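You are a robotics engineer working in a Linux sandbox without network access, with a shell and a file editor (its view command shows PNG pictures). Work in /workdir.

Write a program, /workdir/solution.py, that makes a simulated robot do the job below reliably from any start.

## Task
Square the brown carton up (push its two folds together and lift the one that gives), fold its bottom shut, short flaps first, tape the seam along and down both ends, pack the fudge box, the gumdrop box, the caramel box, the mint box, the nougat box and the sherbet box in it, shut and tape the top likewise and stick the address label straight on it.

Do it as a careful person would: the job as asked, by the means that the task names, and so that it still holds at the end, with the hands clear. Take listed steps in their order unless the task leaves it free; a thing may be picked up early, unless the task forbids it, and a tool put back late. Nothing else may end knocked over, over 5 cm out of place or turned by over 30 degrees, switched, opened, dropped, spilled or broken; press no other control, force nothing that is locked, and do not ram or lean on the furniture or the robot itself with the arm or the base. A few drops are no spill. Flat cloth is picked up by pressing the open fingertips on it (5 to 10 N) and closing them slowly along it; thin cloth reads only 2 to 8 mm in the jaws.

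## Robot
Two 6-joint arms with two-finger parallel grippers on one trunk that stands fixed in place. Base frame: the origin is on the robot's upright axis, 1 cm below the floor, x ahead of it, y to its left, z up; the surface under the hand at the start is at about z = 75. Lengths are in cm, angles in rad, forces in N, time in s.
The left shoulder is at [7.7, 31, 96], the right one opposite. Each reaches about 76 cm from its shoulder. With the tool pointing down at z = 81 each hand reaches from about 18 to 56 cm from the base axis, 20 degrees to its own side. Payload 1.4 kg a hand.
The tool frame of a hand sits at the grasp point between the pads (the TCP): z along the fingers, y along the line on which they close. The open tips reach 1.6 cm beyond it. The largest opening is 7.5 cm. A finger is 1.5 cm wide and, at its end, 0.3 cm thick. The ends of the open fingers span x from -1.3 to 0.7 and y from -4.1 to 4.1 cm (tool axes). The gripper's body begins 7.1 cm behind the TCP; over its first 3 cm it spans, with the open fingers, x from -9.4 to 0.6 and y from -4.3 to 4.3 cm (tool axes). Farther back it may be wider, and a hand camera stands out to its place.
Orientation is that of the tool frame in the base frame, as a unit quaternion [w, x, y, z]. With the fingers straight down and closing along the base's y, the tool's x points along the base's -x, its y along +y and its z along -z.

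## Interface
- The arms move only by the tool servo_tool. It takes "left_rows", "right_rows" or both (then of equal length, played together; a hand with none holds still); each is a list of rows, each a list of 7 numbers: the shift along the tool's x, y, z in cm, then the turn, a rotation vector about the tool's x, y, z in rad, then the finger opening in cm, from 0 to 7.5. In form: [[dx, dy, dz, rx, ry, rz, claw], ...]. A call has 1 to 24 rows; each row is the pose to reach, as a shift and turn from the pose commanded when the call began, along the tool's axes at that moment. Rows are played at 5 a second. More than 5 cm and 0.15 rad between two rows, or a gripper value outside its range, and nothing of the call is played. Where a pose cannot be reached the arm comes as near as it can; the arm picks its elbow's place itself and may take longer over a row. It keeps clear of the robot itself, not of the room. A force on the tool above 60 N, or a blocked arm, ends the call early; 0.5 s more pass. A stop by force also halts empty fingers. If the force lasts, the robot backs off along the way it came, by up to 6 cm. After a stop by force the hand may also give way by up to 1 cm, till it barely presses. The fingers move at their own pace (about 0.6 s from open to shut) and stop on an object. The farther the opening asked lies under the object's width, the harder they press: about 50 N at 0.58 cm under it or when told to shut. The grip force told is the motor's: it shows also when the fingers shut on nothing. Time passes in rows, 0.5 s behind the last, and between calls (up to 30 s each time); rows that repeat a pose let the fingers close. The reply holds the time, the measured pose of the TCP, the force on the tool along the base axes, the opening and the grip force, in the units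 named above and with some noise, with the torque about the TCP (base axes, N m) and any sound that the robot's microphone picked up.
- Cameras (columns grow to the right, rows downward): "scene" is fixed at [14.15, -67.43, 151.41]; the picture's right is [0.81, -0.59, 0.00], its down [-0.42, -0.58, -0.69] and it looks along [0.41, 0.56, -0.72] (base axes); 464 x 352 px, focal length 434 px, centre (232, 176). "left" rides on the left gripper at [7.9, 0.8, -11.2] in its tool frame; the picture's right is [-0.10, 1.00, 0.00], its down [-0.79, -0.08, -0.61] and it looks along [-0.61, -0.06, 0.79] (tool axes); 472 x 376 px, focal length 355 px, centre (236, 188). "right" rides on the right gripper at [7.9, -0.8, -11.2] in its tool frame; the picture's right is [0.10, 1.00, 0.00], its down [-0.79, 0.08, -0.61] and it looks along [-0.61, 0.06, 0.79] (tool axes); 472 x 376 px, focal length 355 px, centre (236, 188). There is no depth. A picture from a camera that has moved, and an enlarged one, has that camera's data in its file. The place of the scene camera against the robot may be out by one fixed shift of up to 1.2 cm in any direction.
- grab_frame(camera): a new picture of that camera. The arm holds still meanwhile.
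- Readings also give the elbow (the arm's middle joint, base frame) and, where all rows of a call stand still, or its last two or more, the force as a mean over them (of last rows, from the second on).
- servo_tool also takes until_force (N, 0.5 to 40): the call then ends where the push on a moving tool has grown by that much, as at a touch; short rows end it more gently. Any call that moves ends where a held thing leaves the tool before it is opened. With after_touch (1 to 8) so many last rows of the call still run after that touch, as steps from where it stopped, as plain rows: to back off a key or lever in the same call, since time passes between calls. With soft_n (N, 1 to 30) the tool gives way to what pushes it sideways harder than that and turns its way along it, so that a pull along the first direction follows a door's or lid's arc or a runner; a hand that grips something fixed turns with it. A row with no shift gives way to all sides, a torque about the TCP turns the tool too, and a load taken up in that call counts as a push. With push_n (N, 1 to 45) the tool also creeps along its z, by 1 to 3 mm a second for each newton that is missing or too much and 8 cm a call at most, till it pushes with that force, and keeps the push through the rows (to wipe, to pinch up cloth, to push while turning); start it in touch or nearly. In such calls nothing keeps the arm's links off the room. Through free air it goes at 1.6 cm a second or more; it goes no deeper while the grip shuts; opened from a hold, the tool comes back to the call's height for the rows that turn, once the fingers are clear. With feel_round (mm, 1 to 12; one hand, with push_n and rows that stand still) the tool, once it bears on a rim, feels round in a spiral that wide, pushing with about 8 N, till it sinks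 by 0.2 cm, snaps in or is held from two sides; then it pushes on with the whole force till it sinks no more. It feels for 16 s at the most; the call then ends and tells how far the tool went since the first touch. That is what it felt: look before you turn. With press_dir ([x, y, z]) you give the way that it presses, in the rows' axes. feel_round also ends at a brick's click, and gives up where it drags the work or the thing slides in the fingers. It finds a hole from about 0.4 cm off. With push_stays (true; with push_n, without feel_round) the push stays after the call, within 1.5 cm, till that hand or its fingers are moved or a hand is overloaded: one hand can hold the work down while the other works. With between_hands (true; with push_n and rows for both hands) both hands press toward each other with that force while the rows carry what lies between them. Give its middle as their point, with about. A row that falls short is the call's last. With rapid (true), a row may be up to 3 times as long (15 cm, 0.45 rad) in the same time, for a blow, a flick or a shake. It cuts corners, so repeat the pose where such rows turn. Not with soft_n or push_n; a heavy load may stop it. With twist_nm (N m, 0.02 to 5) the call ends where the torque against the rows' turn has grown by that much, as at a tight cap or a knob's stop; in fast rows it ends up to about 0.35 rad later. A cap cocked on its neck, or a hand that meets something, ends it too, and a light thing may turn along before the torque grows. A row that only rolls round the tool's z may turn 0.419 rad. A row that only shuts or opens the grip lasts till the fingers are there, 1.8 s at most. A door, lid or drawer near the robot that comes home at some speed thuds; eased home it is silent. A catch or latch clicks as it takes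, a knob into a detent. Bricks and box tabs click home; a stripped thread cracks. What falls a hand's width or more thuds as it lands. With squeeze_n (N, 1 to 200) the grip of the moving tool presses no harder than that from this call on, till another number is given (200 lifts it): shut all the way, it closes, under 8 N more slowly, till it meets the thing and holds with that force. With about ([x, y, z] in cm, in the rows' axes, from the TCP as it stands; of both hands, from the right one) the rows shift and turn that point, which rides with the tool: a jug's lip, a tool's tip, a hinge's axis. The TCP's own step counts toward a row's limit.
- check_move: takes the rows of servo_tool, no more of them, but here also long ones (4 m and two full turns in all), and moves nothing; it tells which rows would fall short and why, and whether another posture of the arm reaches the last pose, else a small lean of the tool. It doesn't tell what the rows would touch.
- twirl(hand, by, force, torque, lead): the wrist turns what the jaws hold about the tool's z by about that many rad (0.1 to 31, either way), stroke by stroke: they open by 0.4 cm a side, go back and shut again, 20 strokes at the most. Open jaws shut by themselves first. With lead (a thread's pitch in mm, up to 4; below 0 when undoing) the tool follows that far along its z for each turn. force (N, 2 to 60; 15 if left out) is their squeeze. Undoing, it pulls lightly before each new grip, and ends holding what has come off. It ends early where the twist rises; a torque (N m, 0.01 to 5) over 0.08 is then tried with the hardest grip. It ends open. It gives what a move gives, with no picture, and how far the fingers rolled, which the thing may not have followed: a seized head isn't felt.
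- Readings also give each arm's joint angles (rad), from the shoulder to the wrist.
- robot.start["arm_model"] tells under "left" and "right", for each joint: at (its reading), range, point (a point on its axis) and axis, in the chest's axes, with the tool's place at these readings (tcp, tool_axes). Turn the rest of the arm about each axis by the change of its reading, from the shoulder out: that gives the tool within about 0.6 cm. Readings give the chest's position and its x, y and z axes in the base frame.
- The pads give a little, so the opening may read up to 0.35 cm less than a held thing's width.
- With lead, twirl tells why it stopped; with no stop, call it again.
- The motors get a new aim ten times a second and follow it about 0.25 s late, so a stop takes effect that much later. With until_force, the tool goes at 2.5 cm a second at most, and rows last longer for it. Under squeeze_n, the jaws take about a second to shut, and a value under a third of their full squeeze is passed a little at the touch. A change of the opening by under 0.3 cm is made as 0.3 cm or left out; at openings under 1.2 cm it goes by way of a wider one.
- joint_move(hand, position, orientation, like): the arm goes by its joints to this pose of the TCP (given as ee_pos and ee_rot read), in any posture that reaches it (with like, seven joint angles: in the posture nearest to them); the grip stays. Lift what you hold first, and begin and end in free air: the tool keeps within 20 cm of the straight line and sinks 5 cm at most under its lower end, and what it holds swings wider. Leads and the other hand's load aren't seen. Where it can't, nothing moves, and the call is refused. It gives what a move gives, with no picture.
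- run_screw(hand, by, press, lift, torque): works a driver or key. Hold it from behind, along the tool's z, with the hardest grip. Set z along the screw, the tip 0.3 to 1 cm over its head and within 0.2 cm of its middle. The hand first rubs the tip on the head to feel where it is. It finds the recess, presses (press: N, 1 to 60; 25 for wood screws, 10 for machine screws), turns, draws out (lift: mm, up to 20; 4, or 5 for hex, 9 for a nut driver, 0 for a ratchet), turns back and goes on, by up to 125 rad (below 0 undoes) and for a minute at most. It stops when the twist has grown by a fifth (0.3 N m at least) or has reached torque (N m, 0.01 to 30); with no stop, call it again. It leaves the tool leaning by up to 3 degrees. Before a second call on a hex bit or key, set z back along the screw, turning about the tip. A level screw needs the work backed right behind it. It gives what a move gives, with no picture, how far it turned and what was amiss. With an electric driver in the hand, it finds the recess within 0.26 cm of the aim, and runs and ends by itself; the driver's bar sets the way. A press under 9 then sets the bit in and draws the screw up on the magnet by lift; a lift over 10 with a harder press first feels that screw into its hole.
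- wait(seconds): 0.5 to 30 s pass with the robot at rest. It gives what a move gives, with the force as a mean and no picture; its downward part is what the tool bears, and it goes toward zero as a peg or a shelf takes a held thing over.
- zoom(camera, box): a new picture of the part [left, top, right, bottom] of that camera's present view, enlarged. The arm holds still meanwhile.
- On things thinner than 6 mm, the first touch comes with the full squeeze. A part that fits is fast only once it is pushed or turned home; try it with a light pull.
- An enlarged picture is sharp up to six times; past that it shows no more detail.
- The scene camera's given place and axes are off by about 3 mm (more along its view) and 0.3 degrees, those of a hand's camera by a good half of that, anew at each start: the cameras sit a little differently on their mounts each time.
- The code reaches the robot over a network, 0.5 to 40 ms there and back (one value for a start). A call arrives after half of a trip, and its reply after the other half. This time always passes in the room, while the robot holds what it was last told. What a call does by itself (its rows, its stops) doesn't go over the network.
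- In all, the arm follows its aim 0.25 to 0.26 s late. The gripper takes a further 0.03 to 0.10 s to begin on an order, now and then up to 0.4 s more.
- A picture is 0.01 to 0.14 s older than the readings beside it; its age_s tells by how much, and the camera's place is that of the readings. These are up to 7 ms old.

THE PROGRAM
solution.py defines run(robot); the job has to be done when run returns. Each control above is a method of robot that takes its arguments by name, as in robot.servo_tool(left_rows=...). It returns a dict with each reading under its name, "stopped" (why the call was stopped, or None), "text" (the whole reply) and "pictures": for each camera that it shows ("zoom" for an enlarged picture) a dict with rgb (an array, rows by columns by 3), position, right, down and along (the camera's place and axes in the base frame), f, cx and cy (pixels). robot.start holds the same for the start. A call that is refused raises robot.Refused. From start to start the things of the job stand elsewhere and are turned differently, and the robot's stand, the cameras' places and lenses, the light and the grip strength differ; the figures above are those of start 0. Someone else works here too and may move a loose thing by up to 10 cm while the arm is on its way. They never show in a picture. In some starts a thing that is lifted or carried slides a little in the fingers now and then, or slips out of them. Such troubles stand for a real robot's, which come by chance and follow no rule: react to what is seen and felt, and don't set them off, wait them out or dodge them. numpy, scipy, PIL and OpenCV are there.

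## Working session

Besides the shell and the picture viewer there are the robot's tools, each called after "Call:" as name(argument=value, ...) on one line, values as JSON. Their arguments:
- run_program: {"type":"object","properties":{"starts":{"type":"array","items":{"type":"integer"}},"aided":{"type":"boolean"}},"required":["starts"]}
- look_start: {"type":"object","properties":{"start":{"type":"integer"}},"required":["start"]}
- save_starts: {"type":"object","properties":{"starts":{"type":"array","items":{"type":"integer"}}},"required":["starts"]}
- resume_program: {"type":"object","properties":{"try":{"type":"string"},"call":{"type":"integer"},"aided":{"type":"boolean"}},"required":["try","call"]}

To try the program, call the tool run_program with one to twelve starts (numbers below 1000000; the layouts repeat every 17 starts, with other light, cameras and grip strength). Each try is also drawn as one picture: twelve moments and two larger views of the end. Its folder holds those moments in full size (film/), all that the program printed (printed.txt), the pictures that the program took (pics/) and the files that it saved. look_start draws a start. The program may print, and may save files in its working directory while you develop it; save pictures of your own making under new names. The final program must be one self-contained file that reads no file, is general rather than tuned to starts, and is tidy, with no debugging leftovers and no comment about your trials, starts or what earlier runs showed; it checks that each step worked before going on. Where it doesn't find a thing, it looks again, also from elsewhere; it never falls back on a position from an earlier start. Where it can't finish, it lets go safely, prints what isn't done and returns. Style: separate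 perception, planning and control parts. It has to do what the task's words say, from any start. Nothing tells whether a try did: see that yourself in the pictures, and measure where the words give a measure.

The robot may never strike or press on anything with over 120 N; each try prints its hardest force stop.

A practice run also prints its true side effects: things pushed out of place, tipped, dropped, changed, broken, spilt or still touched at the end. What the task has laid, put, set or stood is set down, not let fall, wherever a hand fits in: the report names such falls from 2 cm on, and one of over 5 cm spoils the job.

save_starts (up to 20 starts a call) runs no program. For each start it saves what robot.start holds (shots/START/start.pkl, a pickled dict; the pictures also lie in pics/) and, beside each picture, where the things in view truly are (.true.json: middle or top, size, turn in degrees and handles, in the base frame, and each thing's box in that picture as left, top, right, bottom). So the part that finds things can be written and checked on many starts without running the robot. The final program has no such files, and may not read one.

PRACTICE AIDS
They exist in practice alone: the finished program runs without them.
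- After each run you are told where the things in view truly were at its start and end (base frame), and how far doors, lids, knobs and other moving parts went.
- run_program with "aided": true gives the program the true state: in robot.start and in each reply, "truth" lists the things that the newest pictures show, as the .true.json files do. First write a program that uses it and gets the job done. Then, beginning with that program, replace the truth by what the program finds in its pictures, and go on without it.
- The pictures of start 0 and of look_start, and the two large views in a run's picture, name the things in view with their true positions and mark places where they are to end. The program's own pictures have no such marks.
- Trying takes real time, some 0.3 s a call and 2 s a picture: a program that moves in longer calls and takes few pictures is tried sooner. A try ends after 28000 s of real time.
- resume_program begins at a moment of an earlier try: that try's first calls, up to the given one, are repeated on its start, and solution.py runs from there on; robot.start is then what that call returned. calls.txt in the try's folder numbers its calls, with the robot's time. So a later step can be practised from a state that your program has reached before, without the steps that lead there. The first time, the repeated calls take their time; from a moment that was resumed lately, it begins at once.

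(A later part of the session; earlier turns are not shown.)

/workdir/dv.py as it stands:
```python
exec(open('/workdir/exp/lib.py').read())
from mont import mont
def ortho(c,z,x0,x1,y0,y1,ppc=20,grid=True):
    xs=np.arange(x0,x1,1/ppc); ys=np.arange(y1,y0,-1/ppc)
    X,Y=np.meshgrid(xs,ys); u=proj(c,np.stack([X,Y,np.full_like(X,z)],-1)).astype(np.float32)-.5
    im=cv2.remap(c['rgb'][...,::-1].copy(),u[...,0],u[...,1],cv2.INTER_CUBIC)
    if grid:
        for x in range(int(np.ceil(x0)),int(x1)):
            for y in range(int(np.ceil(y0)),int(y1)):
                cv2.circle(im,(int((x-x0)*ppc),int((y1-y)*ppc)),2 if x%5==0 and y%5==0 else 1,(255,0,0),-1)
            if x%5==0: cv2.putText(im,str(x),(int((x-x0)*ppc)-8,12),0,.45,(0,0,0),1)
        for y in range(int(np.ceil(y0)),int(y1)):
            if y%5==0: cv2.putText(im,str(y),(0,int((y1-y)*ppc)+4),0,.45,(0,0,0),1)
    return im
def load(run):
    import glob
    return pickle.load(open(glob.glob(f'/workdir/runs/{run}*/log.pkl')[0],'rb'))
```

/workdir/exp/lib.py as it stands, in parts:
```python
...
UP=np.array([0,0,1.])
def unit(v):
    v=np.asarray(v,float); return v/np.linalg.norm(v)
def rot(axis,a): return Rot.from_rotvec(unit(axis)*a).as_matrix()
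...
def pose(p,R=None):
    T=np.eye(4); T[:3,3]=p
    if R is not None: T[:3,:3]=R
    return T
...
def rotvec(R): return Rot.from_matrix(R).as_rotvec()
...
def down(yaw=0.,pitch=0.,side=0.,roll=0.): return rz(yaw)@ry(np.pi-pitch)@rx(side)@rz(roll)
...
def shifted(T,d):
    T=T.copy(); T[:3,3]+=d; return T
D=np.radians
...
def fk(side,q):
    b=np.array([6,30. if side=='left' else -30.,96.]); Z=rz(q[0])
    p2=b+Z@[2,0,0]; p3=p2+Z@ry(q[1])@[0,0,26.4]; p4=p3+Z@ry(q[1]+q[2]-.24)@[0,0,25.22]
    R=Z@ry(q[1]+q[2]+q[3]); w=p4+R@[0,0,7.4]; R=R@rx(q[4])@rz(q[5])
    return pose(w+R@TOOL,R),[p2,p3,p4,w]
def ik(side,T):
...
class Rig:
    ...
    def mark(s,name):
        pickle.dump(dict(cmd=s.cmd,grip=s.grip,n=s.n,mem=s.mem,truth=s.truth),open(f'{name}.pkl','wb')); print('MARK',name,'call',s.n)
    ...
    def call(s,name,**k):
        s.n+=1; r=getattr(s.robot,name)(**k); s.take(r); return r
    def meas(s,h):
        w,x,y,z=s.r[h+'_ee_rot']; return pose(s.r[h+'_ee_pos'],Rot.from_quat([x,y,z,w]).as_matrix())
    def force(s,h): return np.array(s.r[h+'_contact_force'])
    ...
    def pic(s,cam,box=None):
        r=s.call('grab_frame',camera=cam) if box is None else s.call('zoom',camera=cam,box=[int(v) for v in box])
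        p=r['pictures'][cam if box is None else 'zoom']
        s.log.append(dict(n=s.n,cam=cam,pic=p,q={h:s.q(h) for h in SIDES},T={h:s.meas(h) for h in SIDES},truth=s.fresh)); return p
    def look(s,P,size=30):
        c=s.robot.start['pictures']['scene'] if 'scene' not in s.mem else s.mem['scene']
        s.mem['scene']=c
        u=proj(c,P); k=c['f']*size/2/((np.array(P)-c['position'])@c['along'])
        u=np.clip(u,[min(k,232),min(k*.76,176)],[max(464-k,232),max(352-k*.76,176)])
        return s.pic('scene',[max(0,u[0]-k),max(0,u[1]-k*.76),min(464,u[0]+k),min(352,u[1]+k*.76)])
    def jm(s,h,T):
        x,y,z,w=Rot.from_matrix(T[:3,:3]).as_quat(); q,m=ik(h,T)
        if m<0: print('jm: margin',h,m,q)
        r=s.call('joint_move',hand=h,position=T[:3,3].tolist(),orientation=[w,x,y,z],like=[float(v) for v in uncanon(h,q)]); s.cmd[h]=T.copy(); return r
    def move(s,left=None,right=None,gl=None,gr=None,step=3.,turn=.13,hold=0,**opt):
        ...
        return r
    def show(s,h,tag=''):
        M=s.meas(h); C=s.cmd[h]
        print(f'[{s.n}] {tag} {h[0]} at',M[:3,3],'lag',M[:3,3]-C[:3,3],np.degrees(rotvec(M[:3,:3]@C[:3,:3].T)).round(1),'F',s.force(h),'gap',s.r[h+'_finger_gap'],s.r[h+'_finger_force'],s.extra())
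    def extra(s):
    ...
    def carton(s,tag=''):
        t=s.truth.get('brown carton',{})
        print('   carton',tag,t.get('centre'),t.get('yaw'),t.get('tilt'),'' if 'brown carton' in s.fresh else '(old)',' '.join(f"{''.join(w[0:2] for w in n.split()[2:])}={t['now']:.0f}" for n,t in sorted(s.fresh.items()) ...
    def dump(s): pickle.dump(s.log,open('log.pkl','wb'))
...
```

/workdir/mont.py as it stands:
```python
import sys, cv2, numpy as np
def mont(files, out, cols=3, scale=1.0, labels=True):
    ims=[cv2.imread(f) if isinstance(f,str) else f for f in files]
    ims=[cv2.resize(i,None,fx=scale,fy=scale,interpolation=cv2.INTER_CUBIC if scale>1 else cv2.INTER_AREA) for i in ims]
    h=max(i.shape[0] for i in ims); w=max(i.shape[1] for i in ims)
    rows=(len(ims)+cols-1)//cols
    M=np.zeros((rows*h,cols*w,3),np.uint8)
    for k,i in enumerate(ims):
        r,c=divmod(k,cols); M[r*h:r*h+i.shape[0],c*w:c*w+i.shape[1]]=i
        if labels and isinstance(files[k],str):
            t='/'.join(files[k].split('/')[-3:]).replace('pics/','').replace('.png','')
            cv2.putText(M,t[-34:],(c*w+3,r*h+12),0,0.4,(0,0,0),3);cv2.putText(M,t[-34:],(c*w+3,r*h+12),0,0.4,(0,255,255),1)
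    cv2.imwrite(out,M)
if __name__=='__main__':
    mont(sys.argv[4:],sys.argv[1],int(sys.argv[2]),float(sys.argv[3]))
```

Call:
run_program(starts=[13], aided=true)

```text
start 13: the program ran to its end; ended at 38 s after 34 calls; force stops 0; side effects: parcel is still touched; parcel left is still touched; picture: runs/008_start13/film.png
truly, at the start (base frame, cm): brown carton middle [40.6, -4.5, 73.3], turned -95.0 degrees; fudge box middle [58.2, 24.9, 74.7], turned 73.0 degrees; brown carton inside top [36.2, -4.1, 81.9], turned -95.0 degrees; gumdrop box middle [30.4, 27.7, 74.4], turned 48.0 degrees; caramel box middle [35.7, 16.3, 74.6], turned -63.0 degrees; mint box middle [46.1, 28.1, 74.2], turned 93.0 degrees; nougat box middle [65.1, 12.2, 74.4], turned 136.0 degrees; sherbet box middle [58.8, -7.6, 74.5], turned -169.0 degrees; address label middle [55.5, -41.4, 80.6], turned -95.0 degrees; brown carton left bottom flap middle [32.0, -0.2, 74.0], turned to 0.0 degrees (shut 90.0, open 0.0); brown carton left wall middle [40.9, -1.0, 74.0], turned to 2.0 degrees (shut 90.0, open 0.0); brown carton front bottom flap middle [31.3, -3.7, 73.3], turned to 0.0 degrees (shut 90.0, open 0.0); brown carton back bottom flap middle [29.8, -20.6, 74.2], turned to 0.0 degrees (shut 90.0, open 0.0); brown carton left top flap middle [49.9, -1.7, 74.0], turned to 0.0 degrees (shut 90.0, open 0.0); brown carton right bottom flap middle [29.9, -24.1, 73.6], turned to -0.0 degrees (shut 90.0, open 0.0); brown carton back wall middle [39.2, -21.4, 74.2], turned to 178.0 degrees (shut 90.0, open 0.0)
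truly, at the end (base frame, cm): brown carton middle [40.2, -3.1, 73.4], turned -95.0 degrees; fudge box middle [58.2, 24.9, 74.7], turned 73.0 degrees; brown carton inside top [35.8, -2.8, 82.1], turned -95.0 degrees; gumdrop box middle [30.4, 27.7, 74.4], turned 48.0 degrees; caramel box middle [35.7, 16.3, 74.6], turned -63.0 degrees; mint box middle [46.1, 28.1, 74.2], turned 93.0 degrees; nougat box middle [65.1, 12.2, 74.4], turned 136.0 degrees; sherbet box middle [58.8, -7.6, 74.5], turned -169.0 degrees; address label middle [55.5, -41.4, 80.6], turned -95.0 degrees; brown carton left wall middle [40.6, 1.0, 76.9], turned to 20.8 degrees (shut 90.0, open 0.0); brown carton back wall middle [38.7, -19.0, 79.6], turned to 159.2 degrees (shut 90.0, open 0.0); brown carton left bottom flap middle [31.7, 1.8, 76.9], turned to -0.0 degrees (shut 90.0, open 0.0); brown carton left top flap middle [49.6, 0.1, 76.9], turned to -0.0 degrees (shut 90.0, open 0.0); brown carton right wall middle [38.4, -23.1, 76.2], turned to 20.8 degrees (shut 90.0, open 0.0); brown carton back top flap middle [48.1, -19.9, 79.6], turned to 0.0 degrees (shut 90.0, open 0.0); brown carton back bottom flap middle [29.4, -18.1, 79.6], turned to 0.0 degrees (shut 90.0, open 0.0)
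truly, parts that move: brown carton left bottom flap turns from 90 (shut) to 0 (open) degrees: 0 at the start, 0 to 0 on the way, -0 at the end; brown carton left wall turns from 90 (shut) to 0 (open) degrees: 2 at the start, 2 to 86.6 on the way, 20.8 at the end; brown carton front bottom flap turns from 90 (shut) to 0 (open) degrees: 0 at the start, 0 to 0 on the way, 0 at the end; brown carton back bottom flap turns from 90 (shut) to 0 (open) degrees: 0 at the start, 0 to 0 on the way, 0 at the end; brown carton left top flap turns from 90 (shut) to 0 (open) degrees: 0 at the start, 0 to 0 on the way, -0 at the end; brown carton right bottom flap turns from 90 (shut) to 0 (open) degrees: -0 at the start, -0 to -0 on the way, -0 at the end; brown carton back wall turns from 90 (shut) to 0 (open) degrees: 178 at the start, 93.4 to 178 on the way, 159.2 at the end; brown carton front top flap turns from 90 (shut) to 0 (open) degrees: 0 at the start, 0 to 0 on the way, 0 at the end
] [-1.3  0.1 -0.2] F [ 1.1 -1.8 -1.6] gap 0.0 39.0 
   carton  [40.7, -4.0, 73.5] -95.0 1  bawa=178 lebofl=0 letofl=0 lewa=2 ribofl=-0 ritofl=-0 riwa=2
[19] 20 r at [ 37.38 -32.76  78.  ] lag [-0.26 -1.04 -0.72] [-1.9  0.6 -0.1] F [ 0.1 -3.  -2.9] gap 0.0 39.3 
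   carton  [40.6, -3.7, 74.1] -95.0 4  bawa=178 lebofl=0 letofl=0 lewa=2 ribofl=-0 ritofl=-0 riwa=2
[20] 30 r at [ 37.48 -32.05  79.98] lag [-0.27 -1.59 -0.62] [-3.1  0.5 -0.3] F [-1.6 -3.3 -1.3] gap 0.0 38.6 
   carton  [40.6, -3.3, 74.6] -95.0 7  bawa=178 lebofl=0 letofl=0 lewa=2 ribofl=-0 ritofl=-0 riwa=2
[22] 40 r at [ 37.47 -30.93  82.26] lag [-0.43 -2.16 -0.64] [-4.7  1.1 -0.4] F [ 0.8 -5.2 -0.6] gap 0.0 38.3 
   carton  [40.6, -2.7, 75.3] -95.0 10  bawa=178 lebofl=0 letofl=0 lewa=2 ribofl=-0 ritofl=-0 riwa=2
[23] 50 r at [ 37.42 -29.5   84.34] lag [-0.66 -2.78 -0.54] [-5.6  1.6 -0.3] F [-0.9 -7.7 -1.5] gap 0.0 38.8 
   carton  [40.5, -1.7, 75.9] -95.0 13  bawa=178 lebofl=0 letofl=0 lewa=2 ribofl=-0 ritofl=-0 riwa=2
[24] 60 r at [ 37.32 -28.25  86.35] lag [-0.97 -3.9  -0.13] [-8.3  2.4 -0.3] F [ -3.2 -10.7   1.2] gap 0.0 39.2 
   carton  [40.6, -1.1, 76.5] -96.0 16  bawa=178 lebofl=0 letofl=0 lewa=2 ribofl=-0 ritofl=-0 riwa=2
[26] 70 r at [ 36.99 -26.94  88.41] lag [-1.53 -5.2   0.76] [-11.2   2.9  -0.1] F [ -4.1 -11.4   3.4] gap 0.0 39.4 
   carton  [40.5, -0.5, 77.1] -97.0 19  bawa=178 lebofl=0 letofl=0 lewa=2 ribofl=-0 ritofl=-0 riwa=2
[27] 80 r at [ 36.83 -25.95  90.06] lag [-1.93 -6.99  1.69] [-15.4   4.2   0.2] F [ -4.7 -16.3   4.1] gap 0.0 39.0 
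   carton  [40.5, -0.3, 77.6] -97.0 21  bawa=178 lebofl=0 letofl=0 lewa=2 ribofl=-0 ritofl=-0 riwa=2
[28] 90 r at [ 37.17 -22.75  90.79] lag [-1.84 -6.65  2.2 ] [-15.3   3.8   0.4] F [-4.2 -7.8  1.6] gap 0.0 39.0 
   carton  [40.4, -1.0, 74.8] -97.0 7  bawa=136 lebofl=0 letofl=0 lewa=44 ribofl=-0 ritofl=-0 riwa=44
[30] 100 r at [ 37.86 -17.03  90.98] lag [-1.4  -3.79  2.65] [-7.9  2.4  1.4] F [-4.1 -7.6  8.3] gap 0.0 38.8 
   carton  [40.4, -1.0, 73.4] -97.0 0  bawa=106 lebofl=-0 letofl=-0 lewa=74 ribofl=-0 ritofl=-0 riwa=74
[31] 110 r at [ 38.28 -13.73  91.42] lag [-1.22 -3.26  3.84] [-7.1  1.3  1.9] F [-5.5 -6.5 12.7] gap 0.0 38.8 
   carton  [40.5, -1.0, 73.4] -97.0 1  bawa=93 lebofl=-0 letofl=-0 lewa=87 ribofl=-0 ritofl=-0 riwa=87
   carton released [40.2, -3.1, 73.4] -95.0 1  babofl=0 batofl=0 bawa=159 lebofl=-0 letofl=-0 lewa=21 riwa=21
   carton 5s [40.2, -3.1, 73.4] -95.0 1  babofl=0 batofl=0 bawa=159 lebofl=-0 letofl=-0 lewa=21 riwa=21
```

```bash
cd /workdir; head -22 runs/008_start13/printed.txt | cut -c1-150; python3 mont.py tmp/a.png 3 1 $(ls runs/008_start13/pics/*_zoom.png) $(ls runs/008_start13/pics/*_right.png | tail -1)
```

```text
[10] 2 l at [41.5   9.55 77.3 ] lag [ 0.23 -0.15  0.68] [-0.  -0.7 -0.1] F [-0.1 -0.1  0.7] gap 0.0 44.5 
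[10] 2 r at [ 37.52 -36.39  76.98] lag [ 0.28 -0.04  0.45] [-0.  -0.6  0. ] F [ 0.2 -0.3  1.3] gap 0.0 39.0 
[11] 1 l at [41.49  9.56 76.37] lag [ 0.22 -0.14  0.75] [-0.  -0.7 -0.1] F [-0.3 -0.5  0.8] gap 0.0 44.6 
[11] 1 r at [ 37.49 -36.36  75.93] lag [ 0.25 -0.01  0.4 ] [-0.  -0.6  0. ] F [-0.3  0.2  0.8] gap 0.0 39.4 
[12] 0.5 l at [41.57  9.51 75.87] lag [ 0.3  -0.19  0.75] [-0.1 -0.8 -0.1] F [0.3 0.1 1.5] gap 0.0 44.9 
[12] 0.5 r at [ 37.46 -36.35  75.37] lag [ 0.22 -0.    0.34] [ 0.1 -0.4  0. ] F [-0.1 -0.6  0.7] gap 0.0 39.3 
[13] 0 l at [41.54  9.51 75.39] lag [ 0.27 -0.19  0.77] [-0.  -0.7 -0.1] F [-0.4 -0.1  0.8] gap 0.0 44.7 
[13] 0 r at [ 37.51 -36.37  74.91] lag [ 0.27 -0.02  0.38] [-0.  -0.6  0. ] F [ 0.5 -0.5 -0.1] gap 0.0 39.5 
[14] -0.5 l at [41.52  9.53 74.87] lag [ 0.25 -0.17  0.75] [-0.  -0.7 -0.1] F [ 0.4 -0.1  0.3] gap 0.0 44.8 
[14] -0.5 r at [ 37.51 -36.35  74.69] lag [ 0.27 -0.    0.66] [ 0.1 -0.6  0. ] F [ 0.  -1.3  5.6] gap 0.0 39.3 
[15] -1 l at [41.52  9.53 74.65] lag [ 0.25 -0.17  1.03] [-0.  -0.7 -0.1] F [-1.2  1.4  3.9] gap 0.0 44.5 
[15] -1 r at [ 37.5  -36.39  74.66] lag [ 0.26 -0.04  1.13] [ 0.1 -0.6  0. ] F [-1.1 -0.6  7. ] gap 0.0 39.3 
[17]  l at [41.27  8.16 74.99] lag [0.15 0.16 0.37] [-0.  -0.6 -0.2] F [-2.5  1.3  0.3] gap 0.0 44.5 
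[17]  r at [ 37.61 -35.88  74.75] lag [ 0.07 -3.02  0.22] [-5.5  0.  -0.9] F [-0.6 -9.9  5.6] gap 0.0 38.9 
   carton  [40.6, -4.5, 73.3] -95.0 0  bawa=178 lebofl=0 letofl=0 lewa=2 ribofl=-0 ritofl=-0 riwa=2
MARK m1 call 17
[18] 10 r at [ 37.58 -33.28  76.09] lag [ 0.01 -0.75 -0.58] [-1.3  0.1 -0.2] F [ 1.1 -1.8 -1.6] gap 0.0 39.0 
   carton  [40.7, -4.0, 73.5] -95.0 1  bawa=178 lebofl=0 letofl=0 lewa=2 ribofl=-0 ritofl=-0 riwa=2
[19] 20 r at [ 37.38 -32.76  78.  ] lag [-0.26 -1.04 -0.72] [-1.9  0.6 -0.1] F [ 0.1 -3.  -2.9] gap 0.0 39.3 
   carton  [40.6, -3.7, 74.1] -95.0 4  bawa=178 lebofl=0 letofl=0 lewa=2 ribofl=-0 ritofl=-0 riwa=2
[20] 30 r at [ 37.48 -32.05  79.98] lag [-0.27 -1.59 -0.62] [-3.1  0.5 -0.3] F [-1.6 -3.3 -1.3] gap 0.0 38.6 
   carton  [40.6, -3.3, 74.6] -95.0 7  bawa=178 lebofl=0 letofl=0 lewa=2 ribofl=-0 ritofl=-0 riwa=2
```

View /workdir/tmp/a.png

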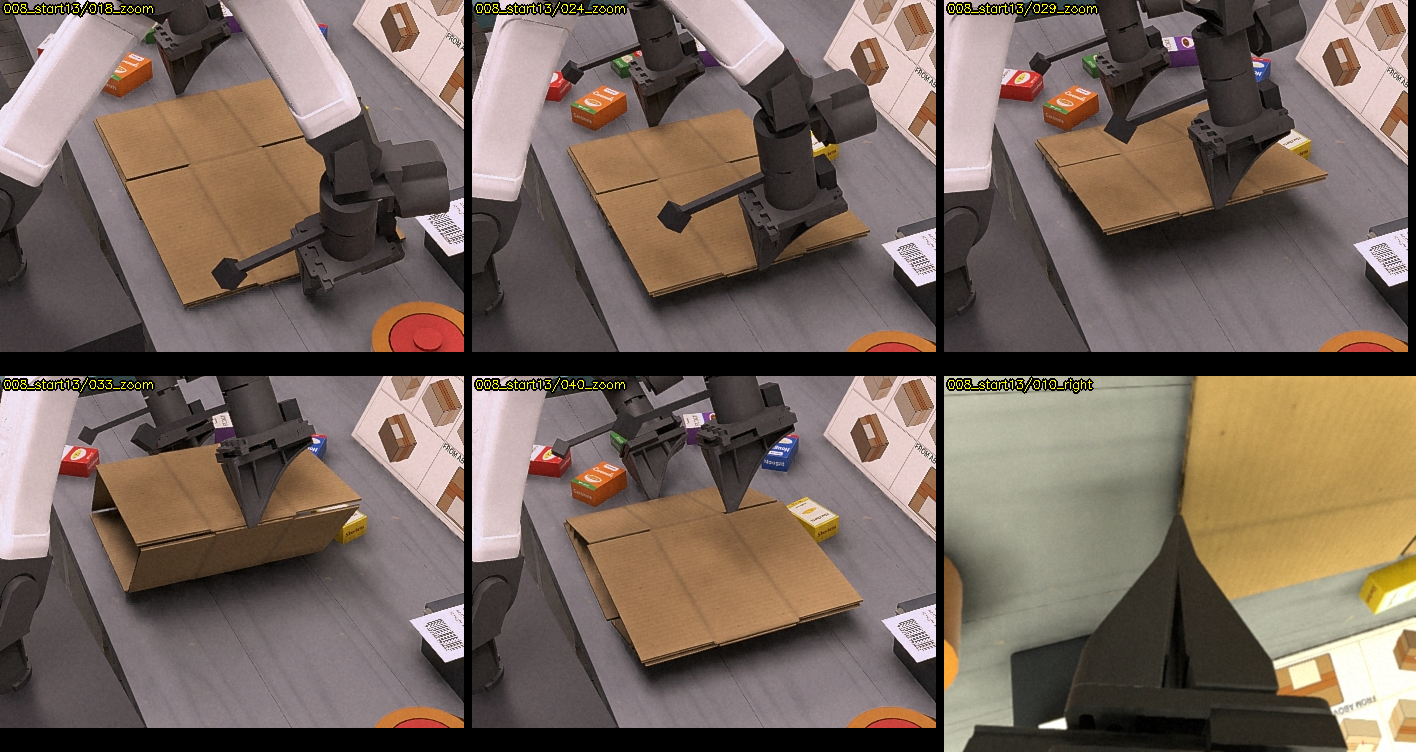

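```bash
cd /workdir; python3 - <<'E'
import re
s=open('exp/lib.py').read()
s=s.replace("""    def show(s,h,tag=''):
""","""    def show(s,h,tag=''):
        s.log.append(dict(n=s.n,h=h,cmd=s.cmd[h].copy(),qm=s.q(h),F=s.force(h),M=np.array(s.r[h+'_wrist_torque'])))
""")
s+='''
KP=np.array([80,80,80,20,20,10.])
def jac(h,q):
    T=fk(h,q)[0]; J=np.zeros((6,6))
    for i in range(6):
        d=np.zeros(6); d[i]=1e-5; U=fk(h,q+d)[0]; J[:3,i]=(U[:3,3]-T[:3,3])/1e-3; J[3:,i]=rotvec(U[:3,:3]@T[:3,:3].T)/1e-5
    return J
def press(h,T,F,at=(0,0,1.6)):
    """command that makes the hand, held at T, push with F"""
    q=ik(h,T)[0]; F=np.asarray(F,float); w=np.r_[F,np.cross(T[:3,:3]@at,F)/100]
    return fk(h,q+jac(h,q).T@w/KP)[0]
'''
open('exp/lib.py','w').write(s)
E
cat > exp/e2.py <<'E'
def run(robot):
    g=Rig(robot)
    t=g.truth['brown carton']; zt=t['foot_top_z'][0]; a=D(t['yaw']); ex=np.array([np.cos(a),np.sin(a),0]); ef=np.cross(UP,ex)
    c=np.array([*t['centre'][:2],zt]); A=c-12.2*ex; H=c+12*ex; yaw=a+np.pi/2
    def tip(p,lean,pitch=D(10)):  # lean>0: tip points toward +ex
        R=rot(ef,-lean)@down(yaw,pitch); return pose(p,R)@pose([0.3,0,-1.6])
    g.move(gl=0,gr=0)
    g.jm('left',tip(A-2*ex+6*UP,0)); g.jm('right',tip(H+19.5*ex+6*UP,D(-20)))
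    g.move(left=tip(A-2*ex-.8*UP,0),right=tip(H+19.5*ex-.5*UP,D(-20)),step=1.5)
    def st(th,F,leanA=0,leanB=-20,low=0.5,Fz=0):
        B=H+(17*np.cos(D(th))+.6)*ex+(17*np.sin(D(th))-low)*UP; d=unit(B-A)
        g.move(left=press('left',tip(A-.3*ex-.6*UP,D(leanA)),F*d[:2].tolist().__class__(d[:2]).__len__()*0+F*ex-2*UP) if 0 else press('left',tip(A-.3*ex-.6*UP,D(leanA)),F*ex-2*UP),right=press('right',tip(B,D(leanB)),-F*d-Fz*UP),step=1.5)
        g.show('left',(th,F)); g.show('right',th); g.carton()
    st(0,4); st(10,8); st(20,12); st(20,16); st(20,20); st(20,24); st(25,10)
    g.mark('m1'); g.look(c+8*ex+5*UP,60)
    for th in range(40,91,10): st(th,6,max(0,th-40)*.8,-20+(th-20)*.55,low=.5+(th-20)/35)
    g.look(c+8*ex+5*UP,60)
    g.mark('m2')
    g.dump()
E
./mk exp/e2.py; python3 dry.py 13 | grep -i -E "margin|error"
```

```text
(no output)
```

Call:
run_program(starts=[13], aided=true)

```text
start 13: the program ran to its end; ended at 20 s after 19 calls; force stops 0; side effects: parcel right is still touched; parcel left is still touched; picture: runs/009_start13/film.png
truly, at the start (base frame, cm): brown carton middle [40.6, -4.5, 73.3], turned -95.0 degrees; fudge box middle [58.2, 24.9, 74.7], turned 73.0 degrees; brown carton inside top [36.2, -4.1, 81.9], turned -95.0 degrees; gumdrop box middle [30.4, 27.7, 74.4], turned 48.0 degrees; caramel box middle [35.7, 16.3, 74.6], turned -63.0 degrees; mint box middle [46.1, 28.1, 74.2], turned 93.0 degrees; nougat box middle [65.1, 12.2, 74.4], turned 136.0 degrees; sherbet box middle [58.8, -7.6, 74.5], turned -169.0 degrees; address label middle [55.5, -41.4, 80.6], turned -95.0 degrees; brown carton left bottom flap middle [32.0, -0.2, 74.0], turned to 0.0 degrees (shut 90.0, open 0.0); brown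 carton left wall middle [40.9, -1.0, 74.0], turned to 2.0 degrees (shut 90.0, open 0.0); brown carton front bottom flap middle [31.3, -3.7, 73.3], turned to 0.0 degrees (shut 90.0, open 0.0); brown carton back bottom flap middle [29.8, -20.6, 74.2], turned to 0.0 degrees (shut 90.0, open 0.0); brown carton left top flap middle [49.9, -1.7, 74.0], turned to 0.0 degrees (shut 90.0, open 0.0); brown carton right bottom flap middle [29.9, -24.1, 73.6], turned to -0.0 degrees (shut 90.0, open 0.0); brown carton back wall middle [39.2, -21.4, 74.2], turned to 178.0 degrees (shut 90.0, open 0.0)
truly, at the end (base frame, cm): brown carton middle [40.3, -4.5, 73.4], turned -96.0 degrees; fudge box middle [58.2, 24.9, 74.7], turned 73.0 degrees; brown carton inside top [35.8, -4.1, 82.1], turned -96.0 degrees; gumdrop box middle [30.4, 27.7, 74.4], turned 48.0 degrees; caramel box middle [35.7, 16.3, 74.6], turned -63.0 degrees; mint box middle [46.1, 28.1, 74.2], turned 93.0 degrees; nougat box middle [65.1, 12.2, 74.4], turned 136.0 degrees; sherbet box middle [58.8, -7.6, 74.5], turned -169.0 degrees; address label middle [55.5, -41.4, 80.6], turned -95.0 degrees; brown carton left wall middle [41.6, 8.2, 82.2], turned to 94.5 degrees (shut 90.0, open 0.0); brown carton right wall middle [39.1, -16.0, 82.0], turned to 94.5 degrees (shut 90.0, open 0.0); brown carton left bottom flap middle [32.7, 9.1, 82.2], turned to 0.0 degrees (shut 90.0, open 0.0); brown carton right bottom flap middle [30.1, -15.1, 82.0], turned to -0.0 degrees (shut 90.0, open 0.0); brown carton right top flap middle [48.0, -17.0, 81.9], turned to -0.0 degrees (shut 90.0, open 0.0); brown carton left top flap middle [50.6, 7.2, 82.2], turned to 0.0 degrees (shut 90.0, open 0.0); brown carton back wall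 middle [40.4, -3.3, 90.7], turned to 85.5 degrees (shut 90.0, open 0.0)
truly, parts that move: brown carton left bottom flap turns from 90 (shut) to 0 (open) degrees: 0 at the start, 0 to 0 on the way, 0 at the end; brown carton left wall turns from 90 (shut) to 0 (open) degrees: 2 at the start, 2 to 94.5 on the way, 94.5 at the end; brown carton front bottom flap turns from 90 (shut) to 0 (open) degrees: 0 at the start, 0 to 0 on the way, 0 at the end; brown carton back bottom flap turns from 90 (shut) to 0 (open) degrees: 0 at the start, 0 to 0 on the way, 0 at the end; brown carton left top flap turns from 90 (shut) to 0 (open) degrees: 0 at the start, 0 to 0 on the way, 0 at the end; brown carton right bottom flap turns from 90 (shut) to 0 (open) degrees: -0 at the start, -0 to -0 on the way, -0 at the end; brown carton back wall turns from 90 (shut) to 0 (open) degrees: 178 at the start, 85.5 to 178 on the way, 85.5 at the end; brown carton front top flap turns from 90 (shut) to 0 (open) degrees: 0 at the start, 0 to 0 on the way, 0 at the end
 0.0 44.4 
[10] 20 r at [ 37.47 -33.63  78.95] lag [ 2.06 -6.94 -1.54] [-15.8  -5.3  -0.7] F [ -0.8 -17.7   1.1] gap 0.0 38.3 
   carton  [40.5, -4.9, 74.4] -95.0 6  bawa=178 lebofl=0 letofl=0 lewa=2 ribofl=-0 ritofl=-0 riwa=2
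[11] (25, 10) l at [40.86  7.2  74.73] lag [-0.2   3.32  0.04] [7.  0.5 0.9] F [0.3 5.2 2.8] gap 0.0 44.8 
[11] 25 r at [ 37.18 -33.65  80.03] lag [ 0.39 -3.63 -1.29] [-8.3 -0.8 -0.9] F [-0.8 -8.6 -1.7] gap 0.0 39.3 
   carton  [40.3, -4.8, 74.7] -95.0 7  bawa=178 lebofl=0 letofl=0 lewa=2 ribofl=-0 ritofl=-0 riwa=2
MARK m1 call 11
[13] (40, 6) l at [40.89  7.36 74.7 ] lag [-0.09  1.74  0.52] [ 4.1 -0.   0.5] F [-1.4  4.8  4.3] gap 0.0 44.9 
[13] 40 r at [ 37.65 -32.62  83.72] lag [ 0.07 -4.08 -0.65] [-9.3 -0.5 -1.1] F [  0.3 -10.3   0.6] gap 0.0 38.3 
   carton  [40.4, -4.6, 75.8] -95.0 12  bawa=178 lebofl=0 letofl=0 lewa=2 ribofl=-0 ritofl=-0 riwa=2
[14] (50, 6) l at [40.9   7.6  74.58] lag [0.01 1.56 0.33] [3.8 0.5 0.9] F [1.8 3.5 5.3] gap 0.0 43.9 
[14] 50 r at [ 37.61 -31.7   85.8 ] lag [-0.31 -5.39 -0.34] [-11.8   0.5  -1.3] F [  0.9 -13.5   1.5] gap 0.0 38.7 
   carton  [40.4, -4.4, 76.4] -95.0 15  bawa=178 lebofl=0 letofl=0 lewa=2 ribofl=-0 ritofl=-0 riwa=2
[15] (60, 6) l at [40.95  7.8  74.45] lag [0.17 1.33 0.22] [2.8 0.4 1.3] F [1.2 3.4 4. ] gap 0.0 43.7 
[15] 60 r at [ 37.1  -30.63  87.98] lag [-1.18 -6.92  0.5 ] [-15.6   2.2  -0.9] F [ -2.9 -15.8   3.9] gap 0.0 38.7 
   carton  [40.3, -4.1, 77.1] -96.0 18  bawa=178 lebofl=0 letofl=0 lewa=2 ribofl=-0 ritofl=-0 riwa=2
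[16] (70, 6) l at [41.02  8.16 74.3 ] lag [0.37 1.26 0.15] [2.4 0.1 1.4] F [2.  4.2 3.4] gap 0.0 44.6 
[16] 70 r at [ 37.28 -24.62  89.24] lag [-1.36 -3.8   0.9 ] [-10.3   2.5   0.7] F [-5.  -4.6  5.8] gap 0.0 39.3 
   carton  [40.0, -4.5, 73.4] -97.0 1  bawa=119 lebofl=0 letofl=-0 lewa=61 ribofl=-0 ritofl=-0 riwa=61
[17] (80, 6) l at [41.04  8.31 74.16] lag [0.5  1.01 0.16] [ 2.9 -0.8  1.3] F [0.2 1.  0.5] gap 0.0 44.6 
[17] 80 r at [ 37.72 -21.02  90.77] lag [-1.24 -3.28  2.1 ] [-6.9  1.8  0.9] F [-3.4 -7.   9.9] gap 0.0 38.9 
   carton  [40.1, -4.5, 73.4] -97.0 1  bawa=106 lebofl=0 letofl=-0 lewa=74 ribofl=-0 ritofl=-0 riwa=74
[18] (90, 6) l at [41.06  8.44 73.96] lag [0.62 0.78 0.16] [ 2.4 -0.9  1.1] F [-1.   3.   3.8] gap 0.0 44.7 
[18] 90 r at [ 38.82 -16.38  90.08] lag [-0.42 -1.81  1.64] [-3.6  0.4  0.8] F [-0.6 -2.9  1.2] gap 0.0 39.3 
   carton  [40.3, -4.5, 73.4] -96.0 1  bawa=87 lebofl=0 letofl=0 lewa=93 ribofl=-0 ritofl=-0 riwa=93
MARK m2 call 19
```

```bash
cd /workdir; python3 - <<'E'
from dv import *
L=[l for l in load('009') if 'cmd' in l]
X=[];Y=[]
for l in L:
    q=ik(l['h'],l['cmd'])[0]; tau=jac(l['h'],l['qm']).T@np.r_[l['F'],l['M']]
    X.append(l['qm']-q); Y.append(tau)
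X=np.array(X);Y=np.array(Y)
for j in range(6):
    k=X[:,j]@Y[:,j]/(X[:,j]@X[:,j]); print(j,round(k,1),'res',np.std(Y[:,j]-k*X[:,j]).round(2),'range',np.degrees(np.abs(X[:,j]).max()).round(1))
print(np.c_[np.degrees(X),Y][:12])
E
```

```text
0 72.1 res 0.36 range 4.9
1 54.0 res 0.78 range 2.4
2 64.7 res 0.55 range 2.3
3 11.3 res 0.37 range 8.5
4 11.1 res 0.25 range 14.5
5 9.7 res 0.06 range 5.0
[[  1.53  -1.4    0.46   2.63  -2.74   1.52   1.2   -0.39   1.39   1.4   -0.52   0.31]
 [ -2.53  -1.25  -1.34   1.07   4.3   -2.08  -3.2   -3.25  -2.51  -0.54   1.18  -0.38]
 [  1.    -0.75   0.46   3.03  -3.42   1.32   1.14  -0.26   0.86   0.84  -0.51   0.21]
 [ -1.69   0.56  -0.39  -2.49   4.5   -2.    -1.86   0.12  -0.66  -0.62   1.01  -0.34]
 [  2.    -0.46   0.87   4.46  -5.29   2.33   2.99   0.76   1.09   0.64  -1.21   0.37]
 [ -2.49   0.23  -0.2   -3.64   7.98  -2.82  -3.45  -0.14  -0.87  -0.7    1.82  -0.62]
 [  2.95  -0.16   1.39   5.77  -7.17   3.17   3.53   0.63   1.96   1.44  -1.39   0.52]
 [ -3.16  -0.09  -0.61  -3.94   9.94  -3.43  -4.02  -0.35  -0.7   -0.48   2.11  -0.59]
 [  3.9    0.02   1.8    7.15  -9.4    4.     4.6    0.38   1.45   1.08  -1.86   0.64]
 [ -3.79  -0.3   -0.9   -4.46  11.84  -4.21  -4.78  -0.58  -1.2   -0.7    2.45  -0.75]
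 [  4.85   0.32   2.32   8.46 -11.28   4.78   5.82   0.79   2.31   1.61  -2.35   0.81]
 [ -4.41  -0.5   -1.19  -4.99  13.91  -4.99  -5.53  -1.03  -1.81  -0.95   2.78  -0.83]]
```

```bash
cd /workdir; sed -i 's/KP=np.array(\[80,80,80,20,20,10.\])/KP=np.array([80,80,80,10,10,10.])/' exp/lib.py
cat > exp/e2.py <<'E'
def run(robot):
    g=Rig(robot)
    t=g.truth['brown carton']; zt=t['foot_top_z'][0]; a=D(t['yaw']); ex=np.array([np.cos(a),np.sin(a),0]); ef=np.cross(UP,ex)
    c=np.array([*t['centre'][:2],zt]); A=c-12*ex; H=c+12*ex; yaw=a+np.pi/2
    def tip(p,lean,pitch=D(15)):  # lean>0: tip points toward +ex
        R=rot(ef,-lean)@down(yaw,pitch); return pose(p,R)@pose([0.3,0,-1.6])
    g.move(gl=0,gr=0)
    g.jm('left',tip(A-2*ex+6*UP,D(10))); g.jm('right',tip(H+19.5*ex+6*UP,D(15)))
    g.move(left=tip(A-2*ex-.8*UP,D(10)),right=tip(H+19.5*ex-.5*UP,D(15)),step=1.5)
    def st(th,F,leanA=10,leanB=15,low=0.5,Fz=0):
        B=H+(17*np.cos(D(th))+.6)*ex+(17*np.sin(D(th))-low)*UP; d=unit(B-A)
        g.move(left=press('left',tip(A-.3*ex-.6*UP,D(leanA)),F*d[0]*0+F*ex-2*UP),right=press('right',tip(B,D(leanB)),-F*d-Fz*UP),step=1.5)
        print(th,F,'L',g.meas('left')[:3,3],g.force('left'),'R',g.meas('right')[:3,3],g.force('right'),end=''); g.carton()
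        return g.truth['brown carton left wall']['now']
    st(0,4)
    for th,F in [(0,8),(8,8),(15,10),(15,13),(15,16),(15,19),(15,22),(15,25)]:
        if st(th,F)>5: break
    st(25,6)
    g.mark('m1'); g.look(c+8*ex+5*UP,60)
    for th in range(40,91,10): st(th,3,max(10,th-40)*.8,15+(th-20)*.1,low=1+(th-20)/35)
    g.look(c+8*ex+5*UP,60)
    g.mark('m2')
    g.move(left=shifted(g.cmd['left'],[0,6,6])); g.jm('left',pose([30,35,98],down())); g.carton('left off')
    for th in range(100,171,10):
        B=H+(17*np.cos(D(th))+.6)*ex+(17*np.sin(D(th))-2)*UP
        g.move(right=tip(B,D(22)),step=1.5); g.show('right',th); g.carton()
    g.look(c+8*ex+5*UP,60)
    g.dump()
E
./mk exp/e2.py; python3 dry.py 13 | grep -i -E "margin|error"
```

```text
(no output)
```

Call:
run_program(starts=[13], aided=true)

```text
start 13: the program ran to its end; ended at 31 s after 32 calls; force stops 0; side effects: parcel right is still touched; picture: runs/010_start13/film.png
truly, at the start (base frame, cm): brown carton middle [40.6, -4.5, 73.3], turned -95.0 degrees; fudge box middle [58.2, 24.9, 74.7], turned 73.0 degrees; brown carton inside top [36.2, -4.1, 81.9], turned -95.0 degrees; gumdrop box middle [30.4, 27.7, 74.4], turned 48.0 degrees; caramel box middle [35.7, 16.3, 74.6], turned -63.0 degrees; mint box middle [46.1, 28.1, 74.2], turned 93.0 degrees; nougat box middle [65.1, 12.2, 74.4], turned 136.0 degrees; sherbet box middle [58.8, -7.6, 74.5], turned -169.0 degrees; address label middle [55.5, -41.4, 80.6], turned -95.0 degrees; brown carton left bottom flap middle [32.0, -0.2, 74.0], turned to 0.0 degrees (shut 90.0, open 0.0); brown carton left wall middle [40.9, -1.0, 74.0], turned to 2.0 degrees (shut 90.0, open 0.0); brown carton front bottom flap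 middle [31.3, -3.7, 73.3], turned to 0.0 degrees (shut 90.0, open 0.0); brown carton back bottom flap middle [29.8, -20.6, 74.2], turned to 0.0 degrees (shut 90.0, open 0.0); brown carton left top flap middle [49.9, -1.7, 74.0], turned to 0.0 degrees (shut 90.0, open 0.0); brown carton right bottom flap middle [29.9, -24.1, 73.6], turned to -0.0 degrees (shut 90.0, open 0.0); brown carton back wall middle [39.2, -21.4, 74.2], turned to 178.0 degrees (shut 90.0, open 0.0)
truly, at the end (base frame, cm): brown carton middle [40.5, -3.8, 73.3], turned -96.0 degrees; fudge box middle [58.2, 24.9, 74.7], turned 73.0 degrees; brown carton inside top [36.1, -3.4, 81.9], turned -96.0 degrees; gumdrop box middle [30.4, 27.7, 74.4], turned 48.0 degrees; caramel box middle [35.7, 16.3, 74.6], turned -63.0 degrees; mint box middle [46.1, 28.1, 74.2], turned 93.0 degrees; nougat box middle [65.1, 12.2, 74.4], turned 136.0 degrees; sherbet box middle [58.8, -7.6, 74.5], turned -169.0 degrees; address label middle [55.5, -41.4, 80.6], turned -95.0 degrees; brown carton right wall middle [39.9, -9.9, 79.6], turned to 135.0 degrees (shut 90.0, open 0.0); brown carton right bottom flap middle [30.9, -9.0, 79.6], turned to -0.0 degrees (shut 90.0, open 0.0); brown carton right top flap middle [48.8, -10.8, 79.6], turned to -0.0 degrees (shut 90.0, open 0.0); brown carton back wall middle [41.8, 8.2, 85.6], turned to 45.0 degrees (shut 90.0, open 0.0); brown carton front bottom flap middle [31.2, -2.8, 73.3], turned to 0.0 degrees (shut 90.0, open 0.0); brown carton front top flap middle [49.9, -4.8, 73.3], turned to 0.0 degrees (shut 90.0, open 0.0); brown carton back bottom flap middle [32.4, 9.1, 85.6], turned to -0.0 degrees (shut 90.0, open 0.0)
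truly, parts that move: brown carton left bottom flap turns from 90 (shut) to 0 (open) degrees: 0 at the start, 0 to 0 on the way, -0 at the end; brown carton left wall turns from 90 (shut) to 0 (open) degrees: 2 at the start, 2 to 86.3 on the way, 85.8 at the end; brown carton front bottom flap turns from 90 (shut) to 0 (open) degrees: 0 at the start, 0 to 0 on the way, 0 at the end; brown carton back bottom flap turns from 90 (shut) to 0 (open) degrees: 0 at the start, 0 to 0 on the way, -0 at the end; brown carton left top flap turns from 90 (shut) to 0 (open) degrees: 0 at the start, 0 to 0 on the way, -0 at the end; brown carton right bottom flap turns from 90 (shut) to 0 (open) degrees: -0 at the start, -0 to -0 on the way, -0 at the end; brown carton back wall turns from 90 (shut) to 0 (open) degrees: 178 at the start, 45 to 178 on the way, 45 at the end; brown carton front top flap turns from 90 (shut) to 0 (open) degrees: 0 at the start, 0 to 0 on the way, 0 at the end
rton  [40.2, -5.1, 73.3] -96.0 0  bawa=126 lebofl=-0 letofl=-0 lewa=54 ribofl=-0 ritofl=-0 riwa=54
70 3 L [40.94  7.82 74.25] [ 0.1 -0.5  0.7] R [ 37.71 -24.17  89.42] [-5.  -7.   6.4]   carton  [40.3, -5.0, 73.4] -96.0 0  bawa=115 lebofl=-0 letofl=-0 lewa=65 ribofl=-0 ritofl=-0 riwa=65
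80 3 L [41.06  8.1  74.07] [ 0.  -0.1  2.3] R [ 38.05 -21.31  90.5 ] [-2.1 -5.1  9.2]   carton  [40.3, -5.0, 73.4] -96.0 1  bawa=105 lebofl=-0 letofl=-0 lewa=75 ribofl=-0 ritofl=-0 riwa=75
90 3 L [41.09  8.19 73.88] [ 1.1 -1.3  0.2] R [ 38.35 -17.99  91.1 ] [-4.2 -4.7 12. ]   carton  [40.3, -5.0, 73.4] -96.0 0  bawa=94 lebofl=-0 letofl=-0 lewa=86 ribofl=-0 ritofl=-0 riwa=86
MARK m2 call 21
   carton left off [40.3, -5.0, 73.3] -96.0 0  babofl=-0 batofl=-0 bawa=94 frbofl=0 ribofl=-0 ritofl=-0 riwa=86
[24] 100 r at [ 38.68 -15.2   90.59] lag [-0.43 -1.7   1.39] [-3.6  0.2  1. ] F [-3.2 -3.2  2.5] gap 0.0 38.9 
   carton  [40.4, -4.3, 73.3] -96.0 0  babofl=-0 batofl=-0 bawa=85 frbofl=0 ribofl=-0 ritofl=-0 riwa=95
[25] 110 r at [ 39.26 -11.44  89.28] lag [-0.1  -0.79  0.84] [-1.5 -0.1  0.7] F [-4.1 -3.1  1.4] gap 0.0 39.1 
   carton  [40.5, -3.9, 73.3] -96.0 0  babofl=-0 batofl=-0 bawa=72 frbofl=0 ribofl=-0 ritofl=-0 riwa=108
[26] 120 r at [39.56 -8.66 87.94] lag [-0.03 -0.68  0.76] [-1.1 -0.3  0.5] F [-2.4 -2.9 -1. ] gap 0.0 39.1 
   carton  [40.5, -3.8, 73.3] -96.0 0  babofl=-0 batofl=-0 bawa=61 frbofl=0 ribofl=-0 ritofl=-0 riwa=119
[27] 130 r at [39.84 -6.2  86.2 ] lag [ 0.04 -0.64  0.72] [-1.1 -0.1  0.6] F [-3.7 -5.2  0.5] gap 0.0 39.1 
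   carton  [40.5, -3.8, 73.3] -96.0 0  babofl=-0 bawa=50 frbofl=0 frtofl=0 ribofl=-0 ritofl=-0 riwa=130
[28] 140 r at [39.96 -5.17 85.31] lag [-0.02 -1.7   1.92] [-2.7  0.4  0.8] F [-3.4 -5.5  4.5] gap 0.0 38.5 
   carton  [40.5, -3.8, 73.3] -96.0 0  babofl=-0 bawa=45 frbofl=0 frtofl=0 ribofl=-0 ritofl=-0 riwa=135
[29] 150 r at [39.92 -4.96 85.14] lag [-0.21 -3.18  4.18] [-6.2  1.2  2.1] F [-3.4 -7.5 10.3] gap 0.0 38.8 
   carton  [40.5, -3.8, 73.3] -96.0 0  babofl=-0 bawa=45 frbofl=0 frtofl=0 ribofl=-0 ritofl=-0 riwa=135
[30] 160 r at [39.9  -4.82 84.97] lag [-0.34 -4.29  6.69] [-9.7  1.3  3.6] F [-3.5 -6.7 18.5] gap 0.0 38.8 
   carton  [40.5, -3.8, 73.3] -96.0 0  babofl=-0 bawa=45 frbofl=0 frtofl=0 ribofl=-0 ritofl=-0 riwa=135
[31] 170 r at [39.84 -4.75 84.84] lag [-0.47 -4.99  9.43] [-11.9   1.8   4.4] F [-4.3 -8.6 26. ] gap 0.0 38.9 
   carton  [40.5, -3.8, 73.3] -96.0 0  babofl=-0 bawa=45 frbofl=0 frtofl=0 ribofl=-0 ritofl=-0 riwa=135
```

```bash
cd /workdir; head -12 runs/010_start13/printed.txt | cut -c1-190
cat > exp/e3.py <<'E'
def run(robot):
    g=Rig(robot,'/workdir/runs/010_start13/m2.pkl')
    zt=73.1; a=D(-96); ex=np.array([np.cos(a),np.sin(a),0]); ef=np.cross(UP,ex)
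    c=np.array([40.5,-4.5,zt]); A=c-12*ex; H=c+12*ex; yaw=a+np.pi/2
    def tip(p,lean,pitch=D(15)):  # lean>0: tip points toward +ex
        R=rot(ef,-lean)@down(yaw,pitch); return pose(p,R)@pose([0.3,0,-1.6])
    g.move(left=shifted(g.cmd['left'],[0,6,6])); g.jm('left',pose([30,35,98],down())); g.pic('scene')
    B=lambda th,up=0:tip(H+(17*np.cos(D(th))+.6)*ex+(17*np.sin(D(th))-2+up)*UP,D(22))
    g.move(right=[B(t) for t in range(100,141,10)],step=1.5); g.carton('135')
    g.move(right=[B(t,1) for t in range(130,99,-10)],step=1.5); g.carton('back')
    g.move(right=shifted(g.cmd['right'],[0,-5,5]),step=1.5); g.carton('free')
    for i in range(3): g.call('wait',seconds=4); g.carton('wait')
    g.look(c+5*UP,60)
    g.mark('m3')
    g.dump()
E
./mk exp/e3.py
```

```text
0 4 L [40.81  7.33 74.63] [-0.3  3.4  1.2] R [ 37.71 -33.95  74.7 ] [-2.4 -5.1  1.9]   carton  [40.5, -5.0, 73.3] -95.0 0  bawa=178 lebofl=0 letofl=0 lewa=2 ribofl=-0 ritofl=-0 riwa=2
0 8 L [40.83  7.24 74.55] [-1.5  8.2  1.4] R [ 37.75 -33.81  74.69] [-2.9 -8.9  3.3]   carton  [40.6, -5.0, 73.3] -95.0 0  bawa=178 lebofl=0 letofl=0 lewa=2 ribofl=-0 ritofl=-0 riwa=2
8 8 L [40.84  7.26 74.55] [0.4 7.3 1.5] R [ 36.87 -33.7   75.92] [ 0.5 -7.2 -2.8]   carton  [40.3, -5.0, 73.6] -96.0 2  bawa=178 lebofl=0 letofl=0 lewa=2 ribofl=-0 ritofl=-0 riwa=2
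15 10 L [40.83  7.2  74.56] [-0.5  8.9  2.4] R [ 36.8  -33.46  77.83] [ -1.5 -12.3  -0.8]   carton  [40.3, -5.0, 74.2] -96.0 4  bawa=178 lebofl=0 letofl=0 lewa=2 ribofl=-0 ritofl=-0 riwa=2
15 13 L [40.82  7.09 74.58] [-0.5 11.6  2.3] R [ 36.84 -33.39  77.82] [ -1.8 -14.9   0. ]   carton  [40.3, -5.0, 74.2] -96.0 4  bawa=178 lebofl=0 letofl=0 lewa=2 ribofl=-0 ritofl=-0 riwa=2
15 16 L [40.86  6.99 74.63] [ 1.6 13.6  1.9] R [ 36.87 -33.29  77.86] [ -1.5 -17.4  -1.1]   carton  [40.3, -5.0, 74.2] -96.0 4  bawa=178 lebofl=0 letofl=0 lewa=2 ribofl=-0 ritofl=-0 riwa=2
15 19 L [40.86  6.91 74.61] [-1.  18.   2.8] R [ 36.91 -33.2   77.96] [ -2.8 -21.5   1.1]   carton  [40.3, -5.0, 74.2] -96.0 5  bawa=178 lebofl=0 letofl=0 lewa=2 ribofl=-0 ritofl=-0 riwa=2
15 22 L [40.85  6.8  74.67] [-0.5 21.2  2.6] R [ 36.95 -32.94  77.88] [ -0.4 -23.4   2.1]   carton  [40.3, -5.0, 73.3] -96.0 0  bawa=167 lebofl=-0 letofl=-0 lewa=13 ribofl=-0 ritofl=-0 riwa=
25 6 L [40.85  7.31 74.52] [-2.4  4.9  2.2] R [ 36.89 -32.55  80.71] [ 1.  -6.3 -1. ]   carton  [40.3, -5.0, 73.3] -96.0 0  bawa=158 lebofl=-0 letofl=-0 lewa=22 ribofl=-0 ritofl=-0 riwa=22
MARK m1 call 13
40 3 L [40.84  7.38 74.54] [-3.6  2.2  2.2] R [ 36.98 -31.02  83.63] [-1.3 -6.1 -0.5]   carton  [40.2, -5.1, 73.3] -96.0 0  bawa=146 lebofl=-0 letofl=-0 lewa=34 ribofl=-0 ritofl=-0 riwa=34
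50 3 L [40.84  7.38 74.54] [-2.5  2.4  2.5] R [ 37.18 -29.27  85.79] [ 1.3 -6.7  1.1]   carton  [40.2, -5.2, 73.3] -96.0 0  bawa=137 lebofl=-0 letofl=-0 lewa=43 ribofl=-0 ritofl=-0 riwa=43
```

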